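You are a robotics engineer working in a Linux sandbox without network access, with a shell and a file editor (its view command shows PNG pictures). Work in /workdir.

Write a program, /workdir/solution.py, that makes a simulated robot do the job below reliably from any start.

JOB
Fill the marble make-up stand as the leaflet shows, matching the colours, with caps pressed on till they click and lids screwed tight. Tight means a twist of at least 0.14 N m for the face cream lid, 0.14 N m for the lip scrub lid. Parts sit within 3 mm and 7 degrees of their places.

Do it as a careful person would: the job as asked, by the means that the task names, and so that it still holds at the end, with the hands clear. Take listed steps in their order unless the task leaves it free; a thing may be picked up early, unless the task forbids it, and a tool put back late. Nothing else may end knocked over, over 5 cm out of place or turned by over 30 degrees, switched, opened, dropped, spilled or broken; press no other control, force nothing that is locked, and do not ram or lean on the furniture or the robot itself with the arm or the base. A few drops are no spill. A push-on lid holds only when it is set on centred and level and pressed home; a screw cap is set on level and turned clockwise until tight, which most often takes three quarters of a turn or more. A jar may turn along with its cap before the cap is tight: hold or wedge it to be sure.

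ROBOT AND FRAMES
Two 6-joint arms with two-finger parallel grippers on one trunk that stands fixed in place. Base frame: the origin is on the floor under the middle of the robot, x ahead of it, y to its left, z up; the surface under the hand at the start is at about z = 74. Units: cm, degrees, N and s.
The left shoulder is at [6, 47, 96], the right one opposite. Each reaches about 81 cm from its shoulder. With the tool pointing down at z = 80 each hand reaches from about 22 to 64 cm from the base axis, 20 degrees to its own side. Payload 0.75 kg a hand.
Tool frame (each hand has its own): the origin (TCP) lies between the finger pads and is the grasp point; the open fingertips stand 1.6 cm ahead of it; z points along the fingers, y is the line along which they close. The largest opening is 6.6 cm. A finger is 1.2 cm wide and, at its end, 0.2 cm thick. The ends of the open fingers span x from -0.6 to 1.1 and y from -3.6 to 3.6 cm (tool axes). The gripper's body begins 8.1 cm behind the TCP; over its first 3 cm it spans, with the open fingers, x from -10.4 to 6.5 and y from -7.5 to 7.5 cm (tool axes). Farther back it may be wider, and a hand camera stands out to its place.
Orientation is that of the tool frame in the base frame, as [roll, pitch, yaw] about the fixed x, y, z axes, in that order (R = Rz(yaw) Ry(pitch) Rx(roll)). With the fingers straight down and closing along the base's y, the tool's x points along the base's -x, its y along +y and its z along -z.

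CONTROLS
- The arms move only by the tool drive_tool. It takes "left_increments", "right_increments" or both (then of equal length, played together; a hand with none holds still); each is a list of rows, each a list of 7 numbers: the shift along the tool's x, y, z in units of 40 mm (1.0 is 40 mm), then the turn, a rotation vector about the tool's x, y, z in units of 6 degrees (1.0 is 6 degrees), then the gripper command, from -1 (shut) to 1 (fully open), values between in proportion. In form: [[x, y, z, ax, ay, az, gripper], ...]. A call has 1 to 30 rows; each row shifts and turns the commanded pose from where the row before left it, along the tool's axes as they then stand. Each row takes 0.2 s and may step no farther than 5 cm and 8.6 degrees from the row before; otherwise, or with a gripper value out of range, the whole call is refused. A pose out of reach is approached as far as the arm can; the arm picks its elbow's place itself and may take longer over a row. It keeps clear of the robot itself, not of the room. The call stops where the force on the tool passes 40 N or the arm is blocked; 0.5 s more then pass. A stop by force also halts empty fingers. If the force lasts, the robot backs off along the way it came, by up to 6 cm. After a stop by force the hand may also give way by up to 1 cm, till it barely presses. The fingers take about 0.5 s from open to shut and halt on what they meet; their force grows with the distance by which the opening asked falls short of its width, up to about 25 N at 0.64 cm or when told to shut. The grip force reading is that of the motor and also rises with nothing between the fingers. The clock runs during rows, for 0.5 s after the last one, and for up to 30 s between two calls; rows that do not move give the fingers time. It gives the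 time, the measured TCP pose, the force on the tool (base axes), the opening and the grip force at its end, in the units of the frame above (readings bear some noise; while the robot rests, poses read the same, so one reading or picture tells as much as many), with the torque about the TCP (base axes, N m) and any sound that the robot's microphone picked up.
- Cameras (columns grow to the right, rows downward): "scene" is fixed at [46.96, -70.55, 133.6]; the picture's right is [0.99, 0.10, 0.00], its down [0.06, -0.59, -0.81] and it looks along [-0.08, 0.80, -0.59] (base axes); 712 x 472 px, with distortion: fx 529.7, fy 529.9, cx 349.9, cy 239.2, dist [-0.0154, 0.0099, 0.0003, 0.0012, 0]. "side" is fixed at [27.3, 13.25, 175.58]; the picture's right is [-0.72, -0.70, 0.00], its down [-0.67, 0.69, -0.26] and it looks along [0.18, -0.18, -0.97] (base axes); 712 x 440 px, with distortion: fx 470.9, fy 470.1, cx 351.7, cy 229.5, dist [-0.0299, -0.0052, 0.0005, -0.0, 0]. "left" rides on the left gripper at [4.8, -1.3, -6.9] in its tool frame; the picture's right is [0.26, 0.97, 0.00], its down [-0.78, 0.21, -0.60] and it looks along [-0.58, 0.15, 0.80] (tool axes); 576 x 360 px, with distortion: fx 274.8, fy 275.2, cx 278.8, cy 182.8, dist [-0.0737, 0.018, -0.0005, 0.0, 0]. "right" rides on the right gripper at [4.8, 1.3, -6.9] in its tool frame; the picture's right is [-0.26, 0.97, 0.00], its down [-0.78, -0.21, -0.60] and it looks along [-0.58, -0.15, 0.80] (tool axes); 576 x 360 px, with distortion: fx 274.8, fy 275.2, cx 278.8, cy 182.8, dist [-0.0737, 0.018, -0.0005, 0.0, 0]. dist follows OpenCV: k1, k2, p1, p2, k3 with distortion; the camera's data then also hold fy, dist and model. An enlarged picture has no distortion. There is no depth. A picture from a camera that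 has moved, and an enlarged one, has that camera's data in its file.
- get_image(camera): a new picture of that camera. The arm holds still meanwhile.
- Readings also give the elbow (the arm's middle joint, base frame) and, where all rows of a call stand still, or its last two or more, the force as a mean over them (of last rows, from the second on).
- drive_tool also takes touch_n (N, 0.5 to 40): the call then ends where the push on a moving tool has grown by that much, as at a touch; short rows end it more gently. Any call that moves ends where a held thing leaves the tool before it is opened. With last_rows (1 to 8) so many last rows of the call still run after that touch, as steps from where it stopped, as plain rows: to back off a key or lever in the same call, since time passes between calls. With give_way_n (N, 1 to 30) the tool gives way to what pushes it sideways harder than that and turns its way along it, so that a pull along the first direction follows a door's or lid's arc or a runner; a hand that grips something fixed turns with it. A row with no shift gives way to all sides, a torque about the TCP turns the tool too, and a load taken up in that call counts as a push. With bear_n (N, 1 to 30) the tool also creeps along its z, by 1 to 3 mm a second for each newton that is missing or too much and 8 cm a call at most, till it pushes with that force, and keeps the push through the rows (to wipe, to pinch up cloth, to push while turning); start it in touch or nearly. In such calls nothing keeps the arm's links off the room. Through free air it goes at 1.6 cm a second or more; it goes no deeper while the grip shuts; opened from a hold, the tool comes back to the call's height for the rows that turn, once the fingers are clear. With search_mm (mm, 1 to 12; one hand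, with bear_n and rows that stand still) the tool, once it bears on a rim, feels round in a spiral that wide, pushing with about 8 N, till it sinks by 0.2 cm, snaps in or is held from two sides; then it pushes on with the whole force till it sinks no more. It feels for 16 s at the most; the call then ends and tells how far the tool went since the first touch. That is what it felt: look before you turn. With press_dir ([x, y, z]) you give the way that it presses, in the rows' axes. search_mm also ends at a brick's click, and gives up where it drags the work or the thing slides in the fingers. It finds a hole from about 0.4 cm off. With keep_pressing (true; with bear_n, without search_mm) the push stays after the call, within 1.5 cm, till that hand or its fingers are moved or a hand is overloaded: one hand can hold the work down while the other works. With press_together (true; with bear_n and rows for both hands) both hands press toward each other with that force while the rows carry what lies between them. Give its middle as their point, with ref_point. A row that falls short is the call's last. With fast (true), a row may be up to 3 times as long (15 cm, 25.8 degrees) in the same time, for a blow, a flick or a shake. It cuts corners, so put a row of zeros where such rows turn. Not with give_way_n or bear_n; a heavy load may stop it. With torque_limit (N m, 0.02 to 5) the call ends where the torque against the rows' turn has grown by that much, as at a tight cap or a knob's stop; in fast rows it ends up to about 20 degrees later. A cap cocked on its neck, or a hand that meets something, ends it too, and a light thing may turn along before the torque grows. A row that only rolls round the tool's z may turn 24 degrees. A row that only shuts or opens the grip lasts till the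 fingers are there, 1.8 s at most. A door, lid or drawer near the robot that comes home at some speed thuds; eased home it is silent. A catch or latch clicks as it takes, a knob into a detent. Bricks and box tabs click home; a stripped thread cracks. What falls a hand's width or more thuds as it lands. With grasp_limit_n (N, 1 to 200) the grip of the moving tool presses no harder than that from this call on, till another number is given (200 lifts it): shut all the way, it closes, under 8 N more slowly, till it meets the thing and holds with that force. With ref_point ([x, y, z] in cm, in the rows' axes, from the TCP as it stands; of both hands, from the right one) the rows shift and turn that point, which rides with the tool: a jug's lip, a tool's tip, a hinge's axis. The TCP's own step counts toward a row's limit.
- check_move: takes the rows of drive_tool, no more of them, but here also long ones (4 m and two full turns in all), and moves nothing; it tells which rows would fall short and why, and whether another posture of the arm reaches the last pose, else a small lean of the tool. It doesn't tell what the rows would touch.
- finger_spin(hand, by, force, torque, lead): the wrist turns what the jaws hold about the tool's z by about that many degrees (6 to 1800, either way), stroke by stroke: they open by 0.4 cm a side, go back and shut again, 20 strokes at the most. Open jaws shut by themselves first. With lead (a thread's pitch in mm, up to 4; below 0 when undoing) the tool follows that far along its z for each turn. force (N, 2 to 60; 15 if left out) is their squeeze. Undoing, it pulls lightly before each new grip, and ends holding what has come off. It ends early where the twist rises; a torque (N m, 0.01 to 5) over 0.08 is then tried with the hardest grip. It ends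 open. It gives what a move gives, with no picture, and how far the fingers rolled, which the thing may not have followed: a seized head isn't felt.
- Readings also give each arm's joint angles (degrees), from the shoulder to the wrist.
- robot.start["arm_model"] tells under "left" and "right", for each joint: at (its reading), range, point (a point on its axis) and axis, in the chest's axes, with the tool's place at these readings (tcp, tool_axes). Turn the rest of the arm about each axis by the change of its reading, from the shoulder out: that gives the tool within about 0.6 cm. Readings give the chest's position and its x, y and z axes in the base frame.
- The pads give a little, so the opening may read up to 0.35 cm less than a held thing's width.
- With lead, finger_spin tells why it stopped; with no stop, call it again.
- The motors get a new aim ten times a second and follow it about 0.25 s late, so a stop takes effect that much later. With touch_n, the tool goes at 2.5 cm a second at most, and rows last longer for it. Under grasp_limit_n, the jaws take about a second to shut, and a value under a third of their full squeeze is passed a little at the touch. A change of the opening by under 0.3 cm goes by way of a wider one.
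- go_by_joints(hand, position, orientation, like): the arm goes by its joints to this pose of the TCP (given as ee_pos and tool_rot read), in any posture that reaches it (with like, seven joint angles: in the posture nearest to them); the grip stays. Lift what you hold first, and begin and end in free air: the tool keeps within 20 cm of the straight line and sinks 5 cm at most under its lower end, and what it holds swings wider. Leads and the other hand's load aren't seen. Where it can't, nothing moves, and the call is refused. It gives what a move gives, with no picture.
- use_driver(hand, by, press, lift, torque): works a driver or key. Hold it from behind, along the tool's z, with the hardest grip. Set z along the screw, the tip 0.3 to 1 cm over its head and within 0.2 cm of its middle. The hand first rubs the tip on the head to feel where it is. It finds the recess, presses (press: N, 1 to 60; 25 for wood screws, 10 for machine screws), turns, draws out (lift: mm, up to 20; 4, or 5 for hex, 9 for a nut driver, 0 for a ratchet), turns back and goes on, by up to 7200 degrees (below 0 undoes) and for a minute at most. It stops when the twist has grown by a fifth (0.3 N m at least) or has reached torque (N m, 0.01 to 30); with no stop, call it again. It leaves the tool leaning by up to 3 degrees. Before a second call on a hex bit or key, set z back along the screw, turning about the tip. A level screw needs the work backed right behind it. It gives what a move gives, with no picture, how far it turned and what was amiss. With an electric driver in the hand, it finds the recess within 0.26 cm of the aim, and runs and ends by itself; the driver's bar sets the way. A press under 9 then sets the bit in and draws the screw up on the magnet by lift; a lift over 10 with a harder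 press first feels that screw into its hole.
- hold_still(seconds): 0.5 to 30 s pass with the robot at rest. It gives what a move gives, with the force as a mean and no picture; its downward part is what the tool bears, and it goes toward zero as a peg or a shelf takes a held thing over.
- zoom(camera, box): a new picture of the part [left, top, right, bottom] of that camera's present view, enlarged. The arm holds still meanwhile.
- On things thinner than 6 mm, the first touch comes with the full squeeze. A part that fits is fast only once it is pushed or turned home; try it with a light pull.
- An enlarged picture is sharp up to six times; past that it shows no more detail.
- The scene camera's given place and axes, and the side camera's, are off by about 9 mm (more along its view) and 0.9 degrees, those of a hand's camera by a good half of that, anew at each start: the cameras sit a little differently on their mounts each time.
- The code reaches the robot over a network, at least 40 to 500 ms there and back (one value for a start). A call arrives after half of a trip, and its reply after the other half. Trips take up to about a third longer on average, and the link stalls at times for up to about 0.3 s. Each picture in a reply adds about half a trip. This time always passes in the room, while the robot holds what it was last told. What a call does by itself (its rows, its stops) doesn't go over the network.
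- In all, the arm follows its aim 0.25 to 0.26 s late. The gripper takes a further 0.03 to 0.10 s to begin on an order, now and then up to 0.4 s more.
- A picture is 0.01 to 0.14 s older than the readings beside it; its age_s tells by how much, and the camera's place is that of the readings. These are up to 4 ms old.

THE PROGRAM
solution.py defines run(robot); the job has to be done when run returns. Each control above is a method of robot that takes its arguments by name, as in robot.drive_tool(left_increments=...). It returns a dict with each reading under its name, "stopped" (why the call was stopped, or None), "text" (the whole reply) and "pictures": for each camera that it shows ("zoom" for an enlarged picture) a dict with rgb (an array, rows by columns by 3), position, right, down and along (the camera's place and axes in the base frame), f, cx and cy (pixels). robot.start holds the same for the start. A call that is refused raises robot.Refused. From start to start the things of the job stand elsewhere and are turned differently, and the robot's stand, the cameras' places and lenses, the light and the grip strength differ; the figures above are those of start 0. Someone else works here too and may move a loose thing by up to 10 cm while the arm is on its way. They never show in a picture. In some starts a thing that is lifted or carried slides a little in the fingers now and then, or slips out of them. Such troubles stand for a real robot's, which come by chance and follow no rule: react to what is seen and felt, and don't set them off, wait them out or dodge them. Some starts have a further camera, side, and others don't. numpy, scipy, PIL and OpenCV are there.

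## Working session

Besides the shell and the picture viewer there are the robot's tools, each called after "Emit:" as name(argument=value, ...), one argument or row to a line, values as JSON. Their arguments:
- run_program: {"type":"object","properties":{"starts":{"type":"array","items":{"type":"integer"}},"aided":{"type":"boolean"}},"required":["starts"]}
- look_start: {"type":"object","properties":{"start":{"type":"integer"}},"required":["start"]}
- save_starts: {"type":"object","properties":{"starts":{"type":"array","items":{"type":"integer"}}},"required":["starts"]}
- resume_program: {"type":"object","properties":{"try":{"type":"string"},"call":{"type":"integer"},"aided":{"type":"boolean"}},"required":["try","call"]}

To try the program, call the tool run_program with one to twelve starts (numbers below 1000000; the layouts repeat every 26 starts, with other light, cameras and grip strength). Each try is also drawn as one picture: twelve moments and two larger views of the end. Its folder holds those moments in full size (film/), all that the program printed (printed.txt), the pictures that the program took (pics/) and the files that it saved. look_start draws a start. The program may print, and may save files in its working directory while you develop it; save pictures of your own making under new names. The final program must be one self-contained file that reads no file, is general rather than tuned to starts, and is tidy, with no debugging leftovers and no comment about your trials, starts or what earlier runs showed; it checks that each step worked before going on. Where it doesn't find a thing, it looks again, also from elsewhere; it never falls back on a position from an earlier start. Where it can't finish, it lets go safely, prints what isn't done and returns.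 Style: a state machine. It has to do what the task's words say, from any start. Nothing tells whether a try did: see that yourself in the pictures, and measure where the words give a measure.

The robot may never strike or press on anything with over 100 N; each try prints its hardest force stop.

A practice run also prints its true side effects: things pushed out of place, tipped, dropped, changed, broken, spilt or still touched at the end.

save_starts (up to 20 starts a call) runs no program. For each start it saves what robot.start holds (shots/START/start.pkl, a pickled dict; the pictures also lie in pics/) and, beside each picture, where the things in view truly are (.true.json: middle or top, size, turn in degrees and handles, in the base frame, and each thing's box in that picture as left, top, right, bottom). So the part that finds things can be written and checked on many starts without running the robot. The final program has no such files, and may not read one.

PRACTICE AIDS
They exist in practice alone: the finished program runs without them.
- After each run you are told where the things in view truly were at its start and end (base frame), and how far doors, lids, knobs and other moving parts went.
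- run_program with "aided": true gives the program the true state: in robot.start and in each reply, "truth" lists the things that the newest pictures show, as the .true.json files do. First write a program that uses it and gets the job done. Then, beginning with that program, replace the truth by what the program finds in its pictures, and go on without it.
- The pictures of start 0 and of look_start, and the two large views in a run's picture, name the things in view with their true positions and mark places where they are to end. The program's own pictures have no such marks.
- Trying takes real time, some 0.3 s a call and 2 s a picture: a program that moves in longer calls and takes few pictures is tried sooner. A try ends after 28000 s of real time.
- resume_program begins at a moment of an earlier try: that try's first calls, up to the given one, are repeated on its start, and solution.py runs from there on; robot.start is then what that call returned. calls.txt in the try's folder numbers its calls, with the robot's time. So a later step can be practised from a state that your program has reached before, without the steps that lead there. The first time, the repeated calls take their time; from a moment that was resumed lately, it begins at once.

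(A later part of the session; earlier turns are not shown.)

Emit:
run_program(
  starts=[13,14,15,16,17,18,19,20,21,22],
)

```text
start 13: the program ran to its end; ended at 2681 s after 1507 calls; force stops 0; side effects: none; picture: runs/022_start13/film.png
truly, at the start (base frame, cm): marble make-up stand middle [55.8, 5.8, 75.5], turned -80.0 degrees; red lipstick middle [55.2, 24.1, 77.2], turned -70.0 degrees; orange lipstick middle [37.6, 26.4, 77.2], turned -84.0 degrees; pink lipstick middle [43.1, 17.9, 77.2], turned -80.0 degrees; purple lipstick middle [48.1, 26.4, 77.2], turned -108.0 degrees; brown lipstick middle [50.2, 30.8, 77.2], turned -85.0 degrees; face cream pot middle [58.3, -13.4, 75.8], turned -65.0 degrees; lip scrub pot middle [61.7, 25.1, 75.8], turned -105.0 degrees; powder brush middle [69.9, -8.4, 78.1], turned -91.0 degrees; red lipstick cap middle [54.7, -20.6, 75.9], turned -82.0 degrees; orange lipstick cap middle [39.6, -13.9, 75.9], turned -104.0 degrees; pink lipstick cap middle [56.9, -31.0, 75.9], turned -56.0 degrees; purple lipstick cap middle [34.8, -18.9, 75.9], turned -110.0 degrees; brown lipstick cap middle [46.2, -12.7, 75.9], turned -100.0 degrees; face cream lid middle [58.1, 35.5, 74.7], turned -113.0 degrees; lip scrub lid middle [69.2, -17.4, 74.7], turned -118.0 degrees
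truly, at the end (base frame, cm): marble make-up stand middle [55.8, 5.8, 75.5], turned -80.0 degrees; red lipstick middle [57.9, 16.3, 78.6], turned -79.0 degrees; orange lipstick middle [58.9, 11.4, 78.6], turned -32.0 degrees; pink lipstick middle [59.7, 6.5, 78.6], turned -148.0 degrees; purple lipstick middle [60.7, 1.6, 78.6], turned 130.0 degrees; brown lipstick middle [61.5, -3.4, 78.6], turned -107.0 degrees; face cream pot middle [51.3, 12.6, 77.6], turned 9.0 degrees; lip scrub pot middle [54.0, -2.2, 77.6], turned -171.0 degrees; powder brush middle [52.7, 5.2, 79.5], turned -97.0 degrees; red lipstick cap middle [57.9, 16.3, 80.6], turned -44.0 degrees; orange lipstick cap middle [58.9, 11.4, 80.6], turned -120.0 degrees; pink lipstick cap middle [59.7, 6.5, 80.6], turned 15.0 degrees; purple lipstick cap middle [60.7, 1.6, 80.6], turned 137.0 degrees; brown lipstick cap middle [61.5, -3.4, 80.6], turned -38.0 degrees; face cream lid middle [51.3, 12.6, 79.4], turned 80.0 degrees; lip scrub lid middle [54.0, -2.2, 79.4], turned 170.0 degrees
pick, teal lid: it is no longer there
The stand is filled.

start 14: the program ran to its end; ended at 2476 s after 1529 calls; force stops 0; side effects: none; picture: runs/022_start14/film.png
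truly, at the start (base frame, cm): marble make-up stand middle [54.2, 5.2, 75.5], turned -84.0 degrees; red lipstick middle [58.9, 29.4, 77.2], turned -74.0 degrees; orange lipstick middle [37.5, 31.1, 77.2], turned -116.0 degrees; pink lipstick middle [39.9, 22.1, 77.2], turned -67.0 degrees; purple lipstick middle [55.9, 23.7, 77.2], turned -126.0 degrees; brown lipstick middle [53.9, 34.7, 77.2], turned -108.0 degrees; face cream pot middle [59.5, -14.7, 75.8], turned -77.0 degrees; lip scrub pot middle [65.0, 28.0, 75.8], turned -92.0 degrees; powder brush middle [67.9, -4.2, 78.1], turned -80.0 degrees; red lipstick cap middle [56.2, -21.6, 75.9], turned -55.0 degrees; orange lipstick cap middle [38.4, -4.9, 75.9], turned -128.0 degrees; pink lipstick cap middle [53.6, -31.3, 75.9], turned -83.0 degrees; purple lipstick cap middle [34.6, -14.1, 75.9], turned -125.0 degrees; brown lipstick cap middle [41.7, -9.5, 75.9], turned -102.0 degrees; face cream lid middle [63.2, 38.6, 74.7], turned -77.0 degrees; lip scrub lid middle [71.8, -25.2, 74.7], turned -71.0 degrees
truly, at the end (base frame, cm): marble make-up stand middle [54.2, 5.1, 75.5], turned -84.0 degrees; red lipstick middle [57.2, 15.5, 78.6], turned -68.0 degrees; orange lipstick middle [57.7, 10.5, 78.6], turned -56.0 degrees; pink lipstick middle [58.1, 5.6, 78.6], turned -155.0 degrees; purple lipstick middle [58.6, 0.6, 78.6], turned -180.0 degrees; brown lipstick middle [59.1, -4.4, 78.6], turned 170.0 degrees; face cream pot middle [50.2, 12.3, 77.6], turned 4.0 degrees; lip scrub pot middle [51.7, -2.6, 77.6], turned -175.0 degrees; powder brush middle [67.9, -4.2, 78.1], turned -80.0 degrees; red lipstick cap middle [57.2, 15.5, 80.6], turned -36.0 degrees; orange lipstick cap middle [57.7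, 10.5, 80.6], turned -146.0 degrees; pink lipstick cap middle [58.1, 5.6, 80.6], turned -24.0 degrees; purple lipstick cap middle [58.6, 0.6, 80.6], turned -109.0 degrees; brown lipstick cap middle [59.1, -4.4, 80.6], turned -151.0 degrees; face cream lid middle [50.2, 12.3, 79.4], turned 173.0 degrees; lip scrub lid middle [51.7, -2.6, 79.4], turned -154.0 degrees
Not done: brush

start 15: the program ran to its end; ended at 2289 s after 1452 calls; force stops 0; side effects: none; picture: runs/022_start15/film.png
truly, at the start (base frame, cm): marble make-up stand middle [56.3, 16.0, 75.5], turned -97.0 degrees; red lipstick middle [40.9, 29.8, 77.2], turned -125.0 degrees; orange lipstick middle [39.9, 35.8, 77.2], turned -117.0 degrees; pink lipstick middle [56.2, 37.8, 77.2], turned -97.0 degrees; purple lipstick middle [54.5, 42.1, 77.2], turned -82.0 degrees; brown lipstick middle [34.3, 37.7, 77.2], turned -65.0 degrees; face cream pot middle [62.6, -8.5, 75.8], turned -66.0 degrees; lip scrub pot middle [61.6, 34.5, 75.8], turned -107.0 degrees; powder brush middle [66.0, -1.8, 78.1], turned -95.0 degrees; red lipstick cap middle [57.5, -2.2, 75.9], turned -60.0 degrees; orange lipstick cap middle [55.6, -9.9, 75.9], turned -55.0 degrees; pink lipstick cap middle [57.5, -20.2, 75.9], turned -58.0 degrees; purple lipstick cap middle [43.0, -7.6, 75.9], turned -50.0 degrees; brown lipstick cap middle [41.3, 1.8, 75.9], turned -85.0 degrees; face cream lid middle [59.3, 50.4, 74.7], turned -103.0 degrees; lip scrub lid middle [64.5, -17.0, 74.7], turned -123.0 degrees
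truly, at the end (base frame, cm): marble make-up stand middle [56.3, 16.0, 75.5], turned -97.0 degrees; red lipstick middle [61.6, 25.4, 78.6], turned -68.0 degrees; orange lipstick middle [61.0, 20.4, 78.6], turned -97.0 degrees; pink lipstick middle [60.3, 15.4, 78.6], turned -165.0 degrees; purple lipstick middle [59.7, 10.5, 78.6], turned -142.0 degrees; brown lipstick middle [59.0, 5.6, 78.6], turned -159.0 degrees; face cream pot middle [54.1, 23.8, 77.6], turned 81.0 degrees; lip scrub pot middle [52.2, 8.9, 77.6], turned -99.0 degrees; powder brush middle [53.2, 16.3, 79.5], turned -1.0 degrees; red lipstick cap middle [61.6, 25.4, 80.6], turned -121.0 degrees; orange lipstick cap middle [61.0, 20.4, 80.6], turned 72.0 degrees; pink lipstick cap middle [60.3, 15.4, 80.6], turned 68.0 degrees; purple lipstick cap middle [59.7, 10.5, 80.6], turned -17.0 degrees; brown lipstick cap middle [59.0, 5.6, 80.6], turned -86.0 degrees; face cream lid middle [54.1, 23.8, 79.4], turned 139.0 degrees; lip scrub lid middle [52.2, 8.9, 79.4], turned -126.0 degrees
The stand is filled.

start 16: the program ran to its end; ended at 2274 s after 1408 calls; force stops 0; side effects: none; picture: runs/022_start16/film.png
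truly, at the start (base frame, cm): marble make-up stand middle [56.1, 5.2, 75.5], turned -99.0 degrees; red lipstick middle [41.1, 19.1, 77.2], turned -96.0 degrees; orange lipstick middle [48.1, 38.5, 77.2], turned -82.0 degrees; pink lipstick middle [40.2, 27.0, 77.2], turned -118.0 degrees; purple lipstick middle [51.8, 26.6, 77.2], turned -113.0 degrees; brown lipstick middle [33.8, 18.3, 77.2], turned -52.0 degrees; face cream pot middle [61.7, -19.2, 75.8], turned -78.0 degrees; lip scrub pot middle [58.6, 26.5, 75.8], turned -117.0 degrees; powder brush middle [67.9, -12.9, 78.1], turned -94.0 degrees; red lipstick cap middle [51.4, -24.3, 75.9], turned -85.0 degrees; orange lipstick cap middle [56.1, -20.7, 75.9], turned -112.0 degrees; pink lipstick cap middle [41.3, -14.7, 75.9], turned -78.0 degrees; purple lipstick cap middle [59.6, -26.4, 75.9], turned -71.0 degrees; brown lipstick cap middle [53.6, -14.8, 75.9], turned -57.0 degrees; face cream lid middle [69.4, 30.4, 74.7], turned -115.0 degrees; lip scrub lid middle [68.1, -28.6, 74.7], turned -82.0 degrees
truly, at the end (base frame, cm): marble make-up stand middle [56.1, 5.2, 75.5], turned -99.0 degrees; red lipstick middle [61.7, 14.4, 78.6], turned -152.0 degrees; orange lipstick middle [60.9, 9.5, 78.6], turned -8.0 degrees; pink lipstick middle [60.1, 4.5, 78.6], turned -4.0 degrees; purple lipstick middle [59.3, -0.4, 78.6], turned 141.0 degrees; brown lipstick middle [58.5, -5.4, 78.6], turned -86.0 degrees; face cream pot middle [54.2, 13.1, 77.6], turned -11.0 degrees; lip scrub pot middle [51.8, -1.7, 77.6], turned -100.0 degrees; powder brush middle [53.0, 5.6, 79.5], turned -71.0 degrees; red lipstick cap middle [61.7, 14.4, 80.6], turned -19.0 degrees; orange lipstick cap middle [60.9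, 9.5, 80.6], turned -72.0 degrees; pink lipstick cap middle [60.1, 4.5, 80.6], turned 21.0 degrees; purple lipstick cap middle [59.3, -0.4, 80.6], turned -85.0 degrees; brown lipstick cap middle [58.5, -5.4, 80.6], turned -12.0 degrees; face cream lid middle [54.2, 13.1, 79.4], turned 145.0 degrees; lip scrub lid middle [51.8, -1.7, 79.4], turned -153.0 degrees
pick, pink cap: it is no longer there
The stand is filled.

start 17: the program ran to its end; ended at 2809 s after 1524 calls; force stops 0; side effects: none; picture: runs/022_start17/film.png
truly, at the start (base frame, cm): marble make-up stand middle [51.6, -4.4, 75.5], turned -106.0 degrees; red lipstick middle [51.8, 14.6, 77.2], turned -86.0 degrees; orange lipstick middle [50.9, 32.1, 77.2], turned -92.0 degrees; pink lipstick middle [37.6, 14.8, 77.2], turned -118.0 degrees; purple lipstick middle [52.3, 24.3, 77.2], turned -94.0 degrees; brown lipstick middle [41.6, 19.7, 77.2], turned -76.0 degrees; face cream pot middle [60.8, -24.4, 75.8], turned -119.0 degrees; lip scrub pot middle [59.9, 17.8, 75.8], turned -119.0 degrees; powder brush middle [68.9, -16.4, 78.1], turned -105.0 degrees; red lipstick cap middle [51.0, -29.7, 75.9], turned -80.0 degrees; orange lipstick cap middle [38.8, -23.9, 75.9], turned -61.0 degrees; pink lipstick cap middle [43.4, -26.7, 75.9], turned -56.0 degrees; purple lipstick cap middle [34.8, -28.5, 75.9], turned -80.0 degrees; brown lipstick cap middle [60.6, -30.1, 75.9], turned -88.0 degrees; face cream lid middle [59.8, 26.5, 74.7], turned -63.0 degrees; lip scrub lid middle [71.8, -24.4, 74.7], turned -117.0 degrees
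truly, at the end (base frame, cm): marble make-up stand middle [51.6, -4.4, 75.5], turned -106.0 degrees; red lipstick middle [58.3, 4.1, 78.6], turned -122.0 degrees; orange lipstick middle [56.9, -0.7, 78.6], turned -149.0 degrees; pink lipstick middle [55.5, -5.5, 78.6], turned -129.0 degrees; purple lipstick middle [54.0, -10.3, 78.6], turned -148.0 degrees; brown lipstick middle [52.7, -15.1, 78.6], turned -91.0 degrees; face cream pot middle [50.7, 3.7, 77.6], turned -107.0 degrees; lip scrub pot middle [46.5, -10.6, 77.6], turned 163.0 degrees; powder brush middle [48.6, -3.4, 79.5], turned -117.0 degrees; red lipstick cap middle [58.3, 4.1, 80.6], turned 10.0 degrees; orange lipstick cap middle [56.9, -0.7, 80.6], turned 55.0 degrees; pink lipstick cap middle [55.5, -5.5, 80.6], turned -120.0 degrees; purple lipstick cap middle [54.0, -10.3, 80.6], turned -157.0 degrees; brown lipstick cap middle [52.7, -15.1, 80.6], turned -93.0 degrees; face cream lid middle [50.7, 3.7, 79.4], turned -172.0 degrees; lip scrub lid middle [46.5, -10.6, 79.4], turned 125.0 degrees
The stand is filled.

start 18: the program ran to its end; ended at 2575 s after 1498 calls; force stops 0; side effects: none; picture: runs/022_start18/film.png
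truly, at the start (base frame, cm): marble make-up stand middle [56.5, 6.1, 75.5], turned -96.0 degrees; red lipstick middle [44.6, 16.4, 77.2], turned -61.0 degrees; orange lipstick middle [51.1, 27.7, 77.2], turned -91.0 degrees; pink lipstick middle [36.4, 14.9, 77.2], turned -126.0 degrees; purple lipstick middle [43.1, 21.8, 77.2], turned -129.0 degrees; brown lipstick middle [41.7, 29.4, 77.2], turned -118.0 degrees; face cream pot middle [67.0, -19.1, 75.8], turned -89.0 degrees; lip scrub pot middle [65.0, 27.7, 75.8], turned -87.0 degrees; powder brush middle [60.8, -15.4, 78.1], turned -123.0 degrees; red lipstick cap middle [55.7, -24.8, 75.9], turned -98.0 degrees; orange lipstick cap middle [38.8, -3.1, 75.9], turned -104.0 degrees; pink lipstick cap middle [39.6, -17.8, 75.9], turned -128.0 degrees; purple lipstick cap middle [47.8, -14.2, 75.9], turned -77.0 degrees; brown lipstick cap middle [51.9, -12.2, 75.9], turned -57.0 degrees; face cream lid middle [55.8, 39.0, 74.7], turned -94.0 degrees; lip scrub lid middle [68.6, -25.9, 74.7], turned -88.0 degrees
truly, at the end (base frame, cm): marble make-up stand middle [56.5, 6.1, 75.5], turned -96.0 degrees; red lipstick middle [61.6, 15.6, 78.6], turned -9.0 degrees; orange lipstick middle [61.1, 10.6, 78.6], turned -13.0 degrees; pink lipstick middle [60.5, 5.6, 78.6], turned -154.0 degrees; purple lipstick middle [59.9, 0.6, 78.6], turned -164.0 degrees; brown lipstick middle [59.4, -4.3, 78.6], turned 175.0 degrees; face cream pot middle [54.2, 13.9, 77.6], turned 82.0 degrees; lip scrub pot middle [52.5, -1.1, 77.6], turned -98.0 degrees; powder brush middle [53.3, 6.4, 79.5], turned -59.0 degrees; red lipstick cap middle [61.6, 15.6, 80.6], turned 13.0 degrees; orange lipstick cap middle [61.1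, 10.6, 80.6], turned -32.0 degrees; pink lipstick cap middle [60.5, 5.6, 80.6], turned -32.0 degrees; purple lipstick cap middle [59.9, 0.6, 80.6], turned -119.0 degrees; brown lipstick cap middle [59.4, -4.3, 80.6], turned -6.0 degrees; face cream lid middle [54.2, 13.9, 79.4], turned 168.0 degrees; lip scrub lid middle [52.5, -1.1, 79.4], turned -153.0 degrees
pick, purple cap: it is no longer there
The stand is filled.

start 19: the program ran to its end; ended at 2815 s after 1533 calls; force stops 0; side effects: none; picture: runs/022_start19/film.png
truly, at the start (base frame, cm): marble make-up stand middle [56.3, 6.0, 75.5], turned -92.0 degrees; red lipstick middle [54.9, 28.3, 77.2], turned -81.0 degrees; orange lipstick middle [39.1, 34.8, 77.2], turned -113.0 degrees; pink lipstick middle [34.4, 16.9, 77.2], turned -59.0 degrees; purple lipstick middle [51.9, 36.7, 77.2], turned -53.0 degrees; brown lipstick middle [44.3, 19.7, 77.2], turned -73.0 degrees; face cream pot middle [64.2, -19.0, 75.8], turned -82.0 degrees; lip scrub pot middle [60.0, 29.7, 75.8], turned -93.0 degrees; powder brush middle [57.7, -12.9, 78.1], turned -101.0 degrees; red lipstick cap middle [56.8, -21.1, 75.9], turned -88.0 degrees; orange lipstick cap middle [38.3, -11.7, 75.9], turned -130.0 degrees; pink lipstick cap middle [61.2, -24.3, 75.9], turned -80.0 degrees; purple lipstick cap middle [45.6, -16.5, 75.9], turned -127.0 degrees; brown lipstick cap middle [47.8, -11.9, 75.9], turned -91.0 degrees; face cream lid middle [57.6, 40.1, 74.7], turned -110.0 degrees; lip scrub lid middle [56.3, -30.1, 74.7], turned -71.0 degrees
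truly, at the end (base frame, cm): marble make-up stand middle [56.3, 6.0, 75.5], turned -92.0 degrees; red lipstick middle [60.7, 15.8, 78.6], turned -115.0 degrees; orange lipstick middle [60.5, 10.8, 78.6], turned -178.0 degrees; pink lipstick middle [60.4, 5.8, 78.6], turned 51.0 degrees; purple lipstick middle [60.2, 0.8, 78.6], turned -159.0 degrees; brown lipstick middle [60.0, -4.2, 78.6], turned -144.0 degrees; face cream pot middle [53.4, 13.6, 77.6], turned -3.0 degrees; lip scrub pot middle [52.9, -1.4, 77.6], turned 87.0 degrees; powder brush middle [53.1, 6.1, 79.5], turned -45.0 degrees; red lipstick cap middle [60.7, 15.8, 80.6], turned -37.0 degrees; orange lipstick cap middle [60.5, 10.8, 80.6], turned -71.0 degrees; pink lipstick cap middle [60.4, 5.8, 80.6], turned 31.0 degrees; purple lipstick cap middle [60.2, 0.8, 80.6], turned -77.0 degrees; brown lipstick cap middle [60.0, -4.2, 80.6], turned -33.0 degrees; face cream lid middle [53.4, 13.6, 79.4], turned 133.0 degrees; lip scrub lid middle [52.9, -1.4, 79.4], turned 179.0 degrees
The stand is filled.

start 20: the program ran to its end; ended at 3168 s after 1492 calls; force stops 0; side effects: none; picture: runs/022_start20/film.png
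truly, at the start (base frame, cm): marble make-up stand middle [58.3, 6.6, 75.5], turned -79.0 degrees; red lipstick middle [55.5, 25.0, 77.2], turned -68.0 degrees; orange lipstick middle [51.3, 40.7, 77.2], turned -92.0 degrees; pink lipstick middle [49.0, 24.9, 77.2], turned -63.0 degrees; purple lipstick middle [53.0, 34.4, 77.2], turned -111.0 degrees; brown lipstick middle [37.0, 22.8, 77.2], turned -102.0 degrees; face cream pot middle [59.4, -14.1, 75.8], turned -53.0 degrees; lip scrub pot middle [63.3, 27.6, 75.8], turned -66.0 degrees; powder brush middle [66.1, -18.2, 78.1], turned -116.0 degrees; red lipstick cap middle [52.4, -24.1, 75.9], turned -95.0 degrees; orange lipstick cap middle [44.3, -15.7, 75.9], turned -79.0 degrees; pink lipstick cap middle [45.2, -26.0, 75.9], turned -58.0 degrees; purple lipstick cap middle [39.0, -14.9, 75.9], turned -108.0 degrees; brown lipstick cap middle [50.5, -13.7, 75.9], turned -52.0 degrees; face cream lid middle [59.9, 39.2, 74.7], turned -76.0 degrees; lip scrub lid middle [62.1, -26.5, 74.7], turned -56.0 degrees
truly, at the end (base frame, cm): marble make-up stand middle [58.3, 6.6, 75.5], turned -79.0 degrees; red lipstick middle [60.4, 17.1, 78.6], turned -87.0 degrees; orange lipstick middle [61.3, 12.2, 78.6], turned -62.0 degrees; pink lipstick middle [62.2, 7.3, 78.6], turned -156.0 degrees; purple lipstick middle [63.2, 2.4, 78.6], turned 179.0 degrees; brown lipstick middle [64.1, -2.5, 78.6], turned -177.0 degrees; face cream pot middle [53.8, 13.3, 77.6], turned 99.0 degrees; lip scrub pot middle [56.5, -1.4, 77.6], turned -170.0 degrees; powder brush middle [55.2, 5.9, 79.5], turned -62.0 degrees; red lipstick cap middle [60.4, 17.1, 80.6], turned -37.0 degrees; orange lipstick cap middle [61.3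, 12.2, 80.6], turned 31.0 degrees; pink lipstick cap middle [62.2, 7.3, 80.6], turned 13.0 degrees; purple lipstick cap middle [63.2, 2.4, 80.6], turned 159.0 degrees; brown lipstick cap middle [64.1, -2.5, 80.6], turned 10.0 degrees; face cream lid middle [53.8, 13.3, 79.4], turned 174.0 degrees; lip scrub lid middle [56.5, -1.4, 79.4], turned -155.0 degrees
pick, purple cap: it is no longer there
The stand is filled.

start 21: the program ran to its end; ended at 2565 s after 1503 calls; force stops 0; side effects: none; picture: runs/022_start21/film.png
truly, at the start (base frame, cm): marble make-up stand middle [51.9, 8.2, 75.5], turned -89.0 degrees; red lipstick middle [41.3, 23.8, 77.2], turned -120.0 degrees; orange lipstick middle [47.0, 35.8, 77.2], turned -107.0 degrees; pink lipstick middle [47.3, 25.7, 77.2], turned -109.0 degrees; purple lipstick middle [51.3, 28.6, 77.2], turned -83.0 degrees; brown lipstick middle [53.2, 37.4, 77.2], turned -77.0 degrees; face cream pot middle [59.4, -12.7, 75.8], turned -78.0 degrees; lip scrub pot middle [61.4, 28.1, 75.8], turned -77.0 degrees; powder brush middle [65.8, -16.2, 78.1], turned -110.0 degrees; red lipstick cap middle [56.7, -23.9, 75.9], turned -121.0 degrees; orange lipstick cap middle [43.5, -16.0, 75.9], turned -100.0 degrees; pink lipstick cap middle [49.0, -27.0, 75.9], turned -79.0 degrees; purple lipstick cap middle [34.6, -18.4, 75.9], turned -79.0 degrees; brown lipstick cap middle [49.3, -11.3, 75.9], turned -71.0 degrees; face cream lid middle [61.1, 38.4, 74.7], turned -98.0 degrees; lip scrub lid middle [64.7, -24.9, 74.7], turned -73.0 degrees
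truly, at the end (base frame, cm): marble make-up stand middle [51.9, 8.2, 75.5], turned -89.0 degrees; red lipstick middle [55.8, 18.2, 78.6], turned -140.0 degrees; orange lipstick middle [55.9, 13.2, 78.6], turned -161.0 degrees; pink lipstick middle [55.9, 8.2, 78.6], turned 161.0 degrees; purple lipstick middle [55.9, 3.2, 78.6], turned -169.0 degrees; brown lipstick middle [56.0, -1.8, 78.6], turned -159.0 degrees; face cream pot middle [48.6, 15.6, 77.6], turned 89.0 degrees; lip scrub pot middle [48.7, 0.6, 77.6], turned -1.0 degrees; powder brush middle [48.7, 8.1, 79.5], turned -78.0 degrees; red lipstick cap middle [55.8, 18.2, 80.6], turned -82.0 degrees; orange lipstick cap middle [55.9, 13.2, 80.6], turned -92.0 degrees; pink lipstick cap middle [55.9, 8.2, 80.6], turned -44.0 degrees; purple lipstick cap middle [55.9, 3.2, 80.6], turned -54.0 degrees; brown lipstick cap middle [56.0, -1.8, 80.6], turned -24.0 degrees; face cream lid middle [48.6, 15.6, 79.4], turned 157.0 degrees; lip scrub lid middle [48.7, 0.6, 79.4], turned -152.0 degrees
The stand is filled.

start 22: the program ran to its end; ended at 2089 s after 1148 calls; force stops 0; side effects: none; picture: runs/022_start22/film.png
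truly, at the start (base frame, cm): marble make-up stand middle [53.6, 7.9, 75.5], turned -84.0 degrees; red lipstick middle [40.7, 15.0, 77.2], turned -82.0 degrees; orange lipstick middle [41.7, 26.1, 77.2], turned -102.0 degrees; pink lipstick middle [49.6, 25.8, 77.2], turned -84.0 degrees; purple lipstick middle [65.4, 29.0, 77.2], turned -128.0 degrees; brown lipstick middle [37.2, 22.9, 77.2], turned -81.0 degrees; face cream pot middle [64.7, -19.1, 75.8], turned -50.0 degrees; lip scrub pot middle [68.1, 18.8, 75.8], turned -115.0 degrees; powder brush middle [69.9, -12.3, 78.1], turned -76.0 degrees; red lipstick cap middle [42.2, -11.6, 75.9], turned -71.0 degrees; orange lipstick cap middle [52.9, -10.4, 75.9], turned -119.0 degrees; pink lipstick cap middle [40.7, -17.4, 75.9], turned -93.0 degrees; purple lipstick cap middle [46.4, -10.4, 75.9], turned -97.0 degrees; brown lipstick cap middle [55.1, -14.9, 75.9], turned -70.0 degrees; face cream lid middle [52.5, 32.1, 74.7], turned -72.0 degrees; lip scrub lid middle [58.2, -24.6, 74.7], turned -92.0 degrees
truly, at the end (base frame, cm): marble make-up stand middle [53.6, 7.9, 75.5], turned -84.0 degrees; red lipstick middle [56.5, 18.2, 78.6], turned -67.0 degrees; orange lipstick middle [57.0, 13.2, 78.6], turned 166.0 degrees; pink lipstick middle [57.5, 8.3, 78.6], turned -62.0 degrees; purple lipstick middle [58.1, 3.3, 78.6], turned -158.0 degrees; brown lipstick middle [58.6, -1.7, 78.6], turned -152.0 degrees; face cream pot middle [49.6, 15.0, 77.6], turned 94.0 degrees; lip scrub pot middle [68.1, 18.8, 75.8], turned -115.0 degrees; powder brush middle [50.4, 7.6, 79.5], turned -39.0 degrees; red lipstick cap middle [56.5, 18.2, 80.6], turned -88.0 degrees; orange lipstick cap middle [57.0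, 13.2, 80.6], turned -59.0 degrees; pink lipstick cap middle [57.5, 8.3, 80.6], turned -74.0 degrees; purple lipstick cap middle [58.1, 3.3, 80.6], turned -108.0 degrees; brown lipstick cap middle [58.6, -1.7, 80.6], turned -23.0 degrees; face cream lid middle [49.6, 15.0, 79.4], turned -161.0 degrees; lip scrub lid middle [58.2, -24.6, 74.7], turned -92.0 degrees
Not done: yellow pot, yellow lid
```

Emit:
save_starts(
  starts=[13,14,15,16,17,18,19,20,21,22],
)

```text
shots/13: start.pkl, pics/000_scene.true.json, pics/000_right.true.json, pics/000_left.true.json, pics/000_side.true.json
shots/14: start.pkl, pics/000_scene.true.json, pics/000_right.true.json, pics/000_left.true.json, pics/000_side.true.json
shots/15: start.pkl, pics/000_scene.true.json, pics/000_right.true.json, pics/000_left.true.json, pics/000_side.true.json
shots/16: start.pkl, pics/000_scene.true.json, pics/000_right.true.json, pics/000_left.true.json, pics/000_side.true.json
shots/17: start.pkl, pics/000_scene.true.json, pics/000_right.true.json, pics/000_left.true.json, pics/000_side.true.json
shots/18: start.pkl, pics/000_scene.true.json, pics/000_right.true.json, pics/000_left.true.json, pics/000_side.true.json
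shots/19: start.pkl, pics/000_scene.true.json, pics/000_right.true.json, pics/000_left.true.json, pics/000_side.true.json
shots/20: start.pkl, pics/000_scene.true.json, pics/000_right.true.json, pics/000_left.true.json, pics/000_side.true.json
shots/21: start.pkl, pics/000_scene.true.json, pics/000_right.true.json, pics/000_left.true.json, pics/000_side.true.json
shots/22: start.pkl, pics/000_scene.true.json, pics/000_right.true.json, pics/000_left.true.json, pics/000_side.true.json
```

View /workdir/runs/022_start22/film.png

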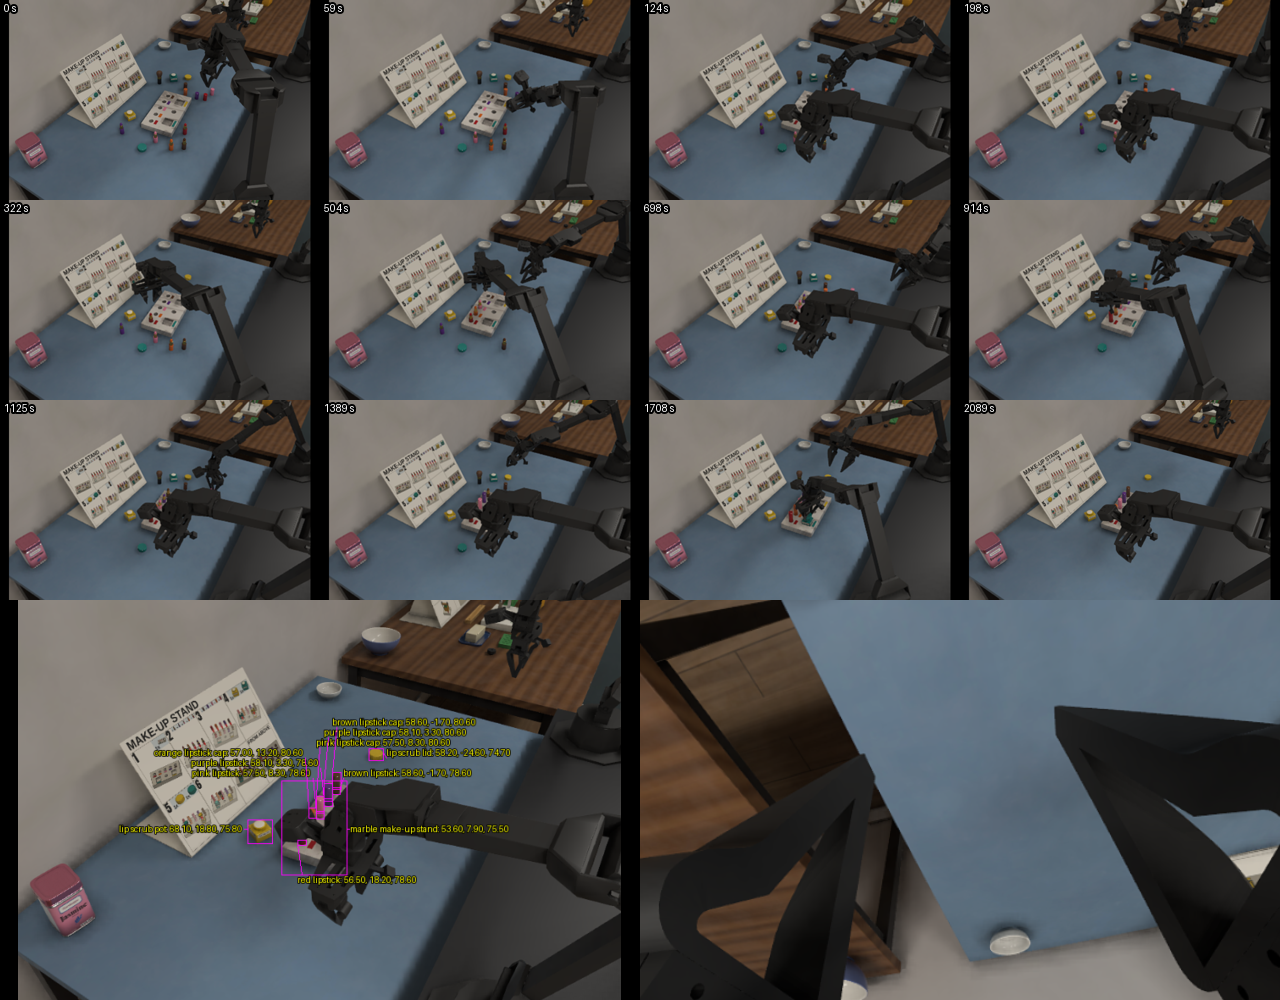

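```bash
cd /workdir; cmp solution.py old/final_a.py && echo same; for s in 14 22; do echo "# $s"; cat runs/022_start$s/printed.txt | head; grep -c zoom runs/022_start$s/calls.txt; tail -22 runs/022_start$s/calls.txt | tr '\n' ';'; echo; ls runs/022_start$s/film; done
```

```text
same
# 14
Not done: brush
206
1508 2409.9 s drive_tool;1509 2411.0 s drive_tool;1510 2412.8 s drive_tool;1511 2414.9 s drive_tool;1512 2416.0 s drive_tool;1513 2421.7 s drive_tool;1514 2426.8 s drive_tool;1515 2426.9 s zoom;1516 2432.2 s drive_tool;1517 2436.9 s drive_tool;1518 2437.1 s zoom;1519 2442.4 s drive_tool;1520 2446.5 s drive_tool;1521 2446.6 s zoom;1522 2452.3 s drive_tool;1523 2452.5 s zoom;1524 2457.7 s drive_tool;1525 2463.0 s drive_tool;1526 2463.2 s zoom;1527 2468.3 s drive_tool;1528 2468.4 s zoom;1529 2475.5 s drive_tool;
00_0s.png
01_59s.png
02_130s.png
03_230s.png
04_356s.png
05_557s.png
06_864s.png
07_1066s.png
08_1316s.png
09_1620s.png
10_2104s.png
11_2476s.png
# 22
Not done: yellow pot, yellow lid
173
1127 2033.6 s drive_tool;1128 2034.8 s drive_tool;1129 2036.0 s drive_tool;1130 2037.2 s drive_tool;1131 2038.5 s drive_tool;1132 2039.7 s drive_tool;1133 2041.0 s drive_tool;1134 2043.0 s drive_tool;1135 2045.9 s drive_tool;1136 2046.1 s zoom;1137 2053.4 s drive_tool;1138 2056.0 s drive_tool;1139 2056.3 s zoom;1140 2062.3 s drive_tool;1141 2062.7 s zoom;1142 2068.3 s drive_tool;1143 2074.2 s drive_tool;1144 2074.4 s zoom;1145 2079.5 s drive_tool;1146 2079.8 s zoom;1147 2087.1 s drive_tool;1148 2088.7 s drive_tool;
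00_0s.png
01_59s.png
02_124s.png
03_198s.png
04_322s.png
05_504s.png
06_698s.png
07_914s.png
08_1125s.png
09_1389s.png
10_1708s.png
11_2089s.png
```

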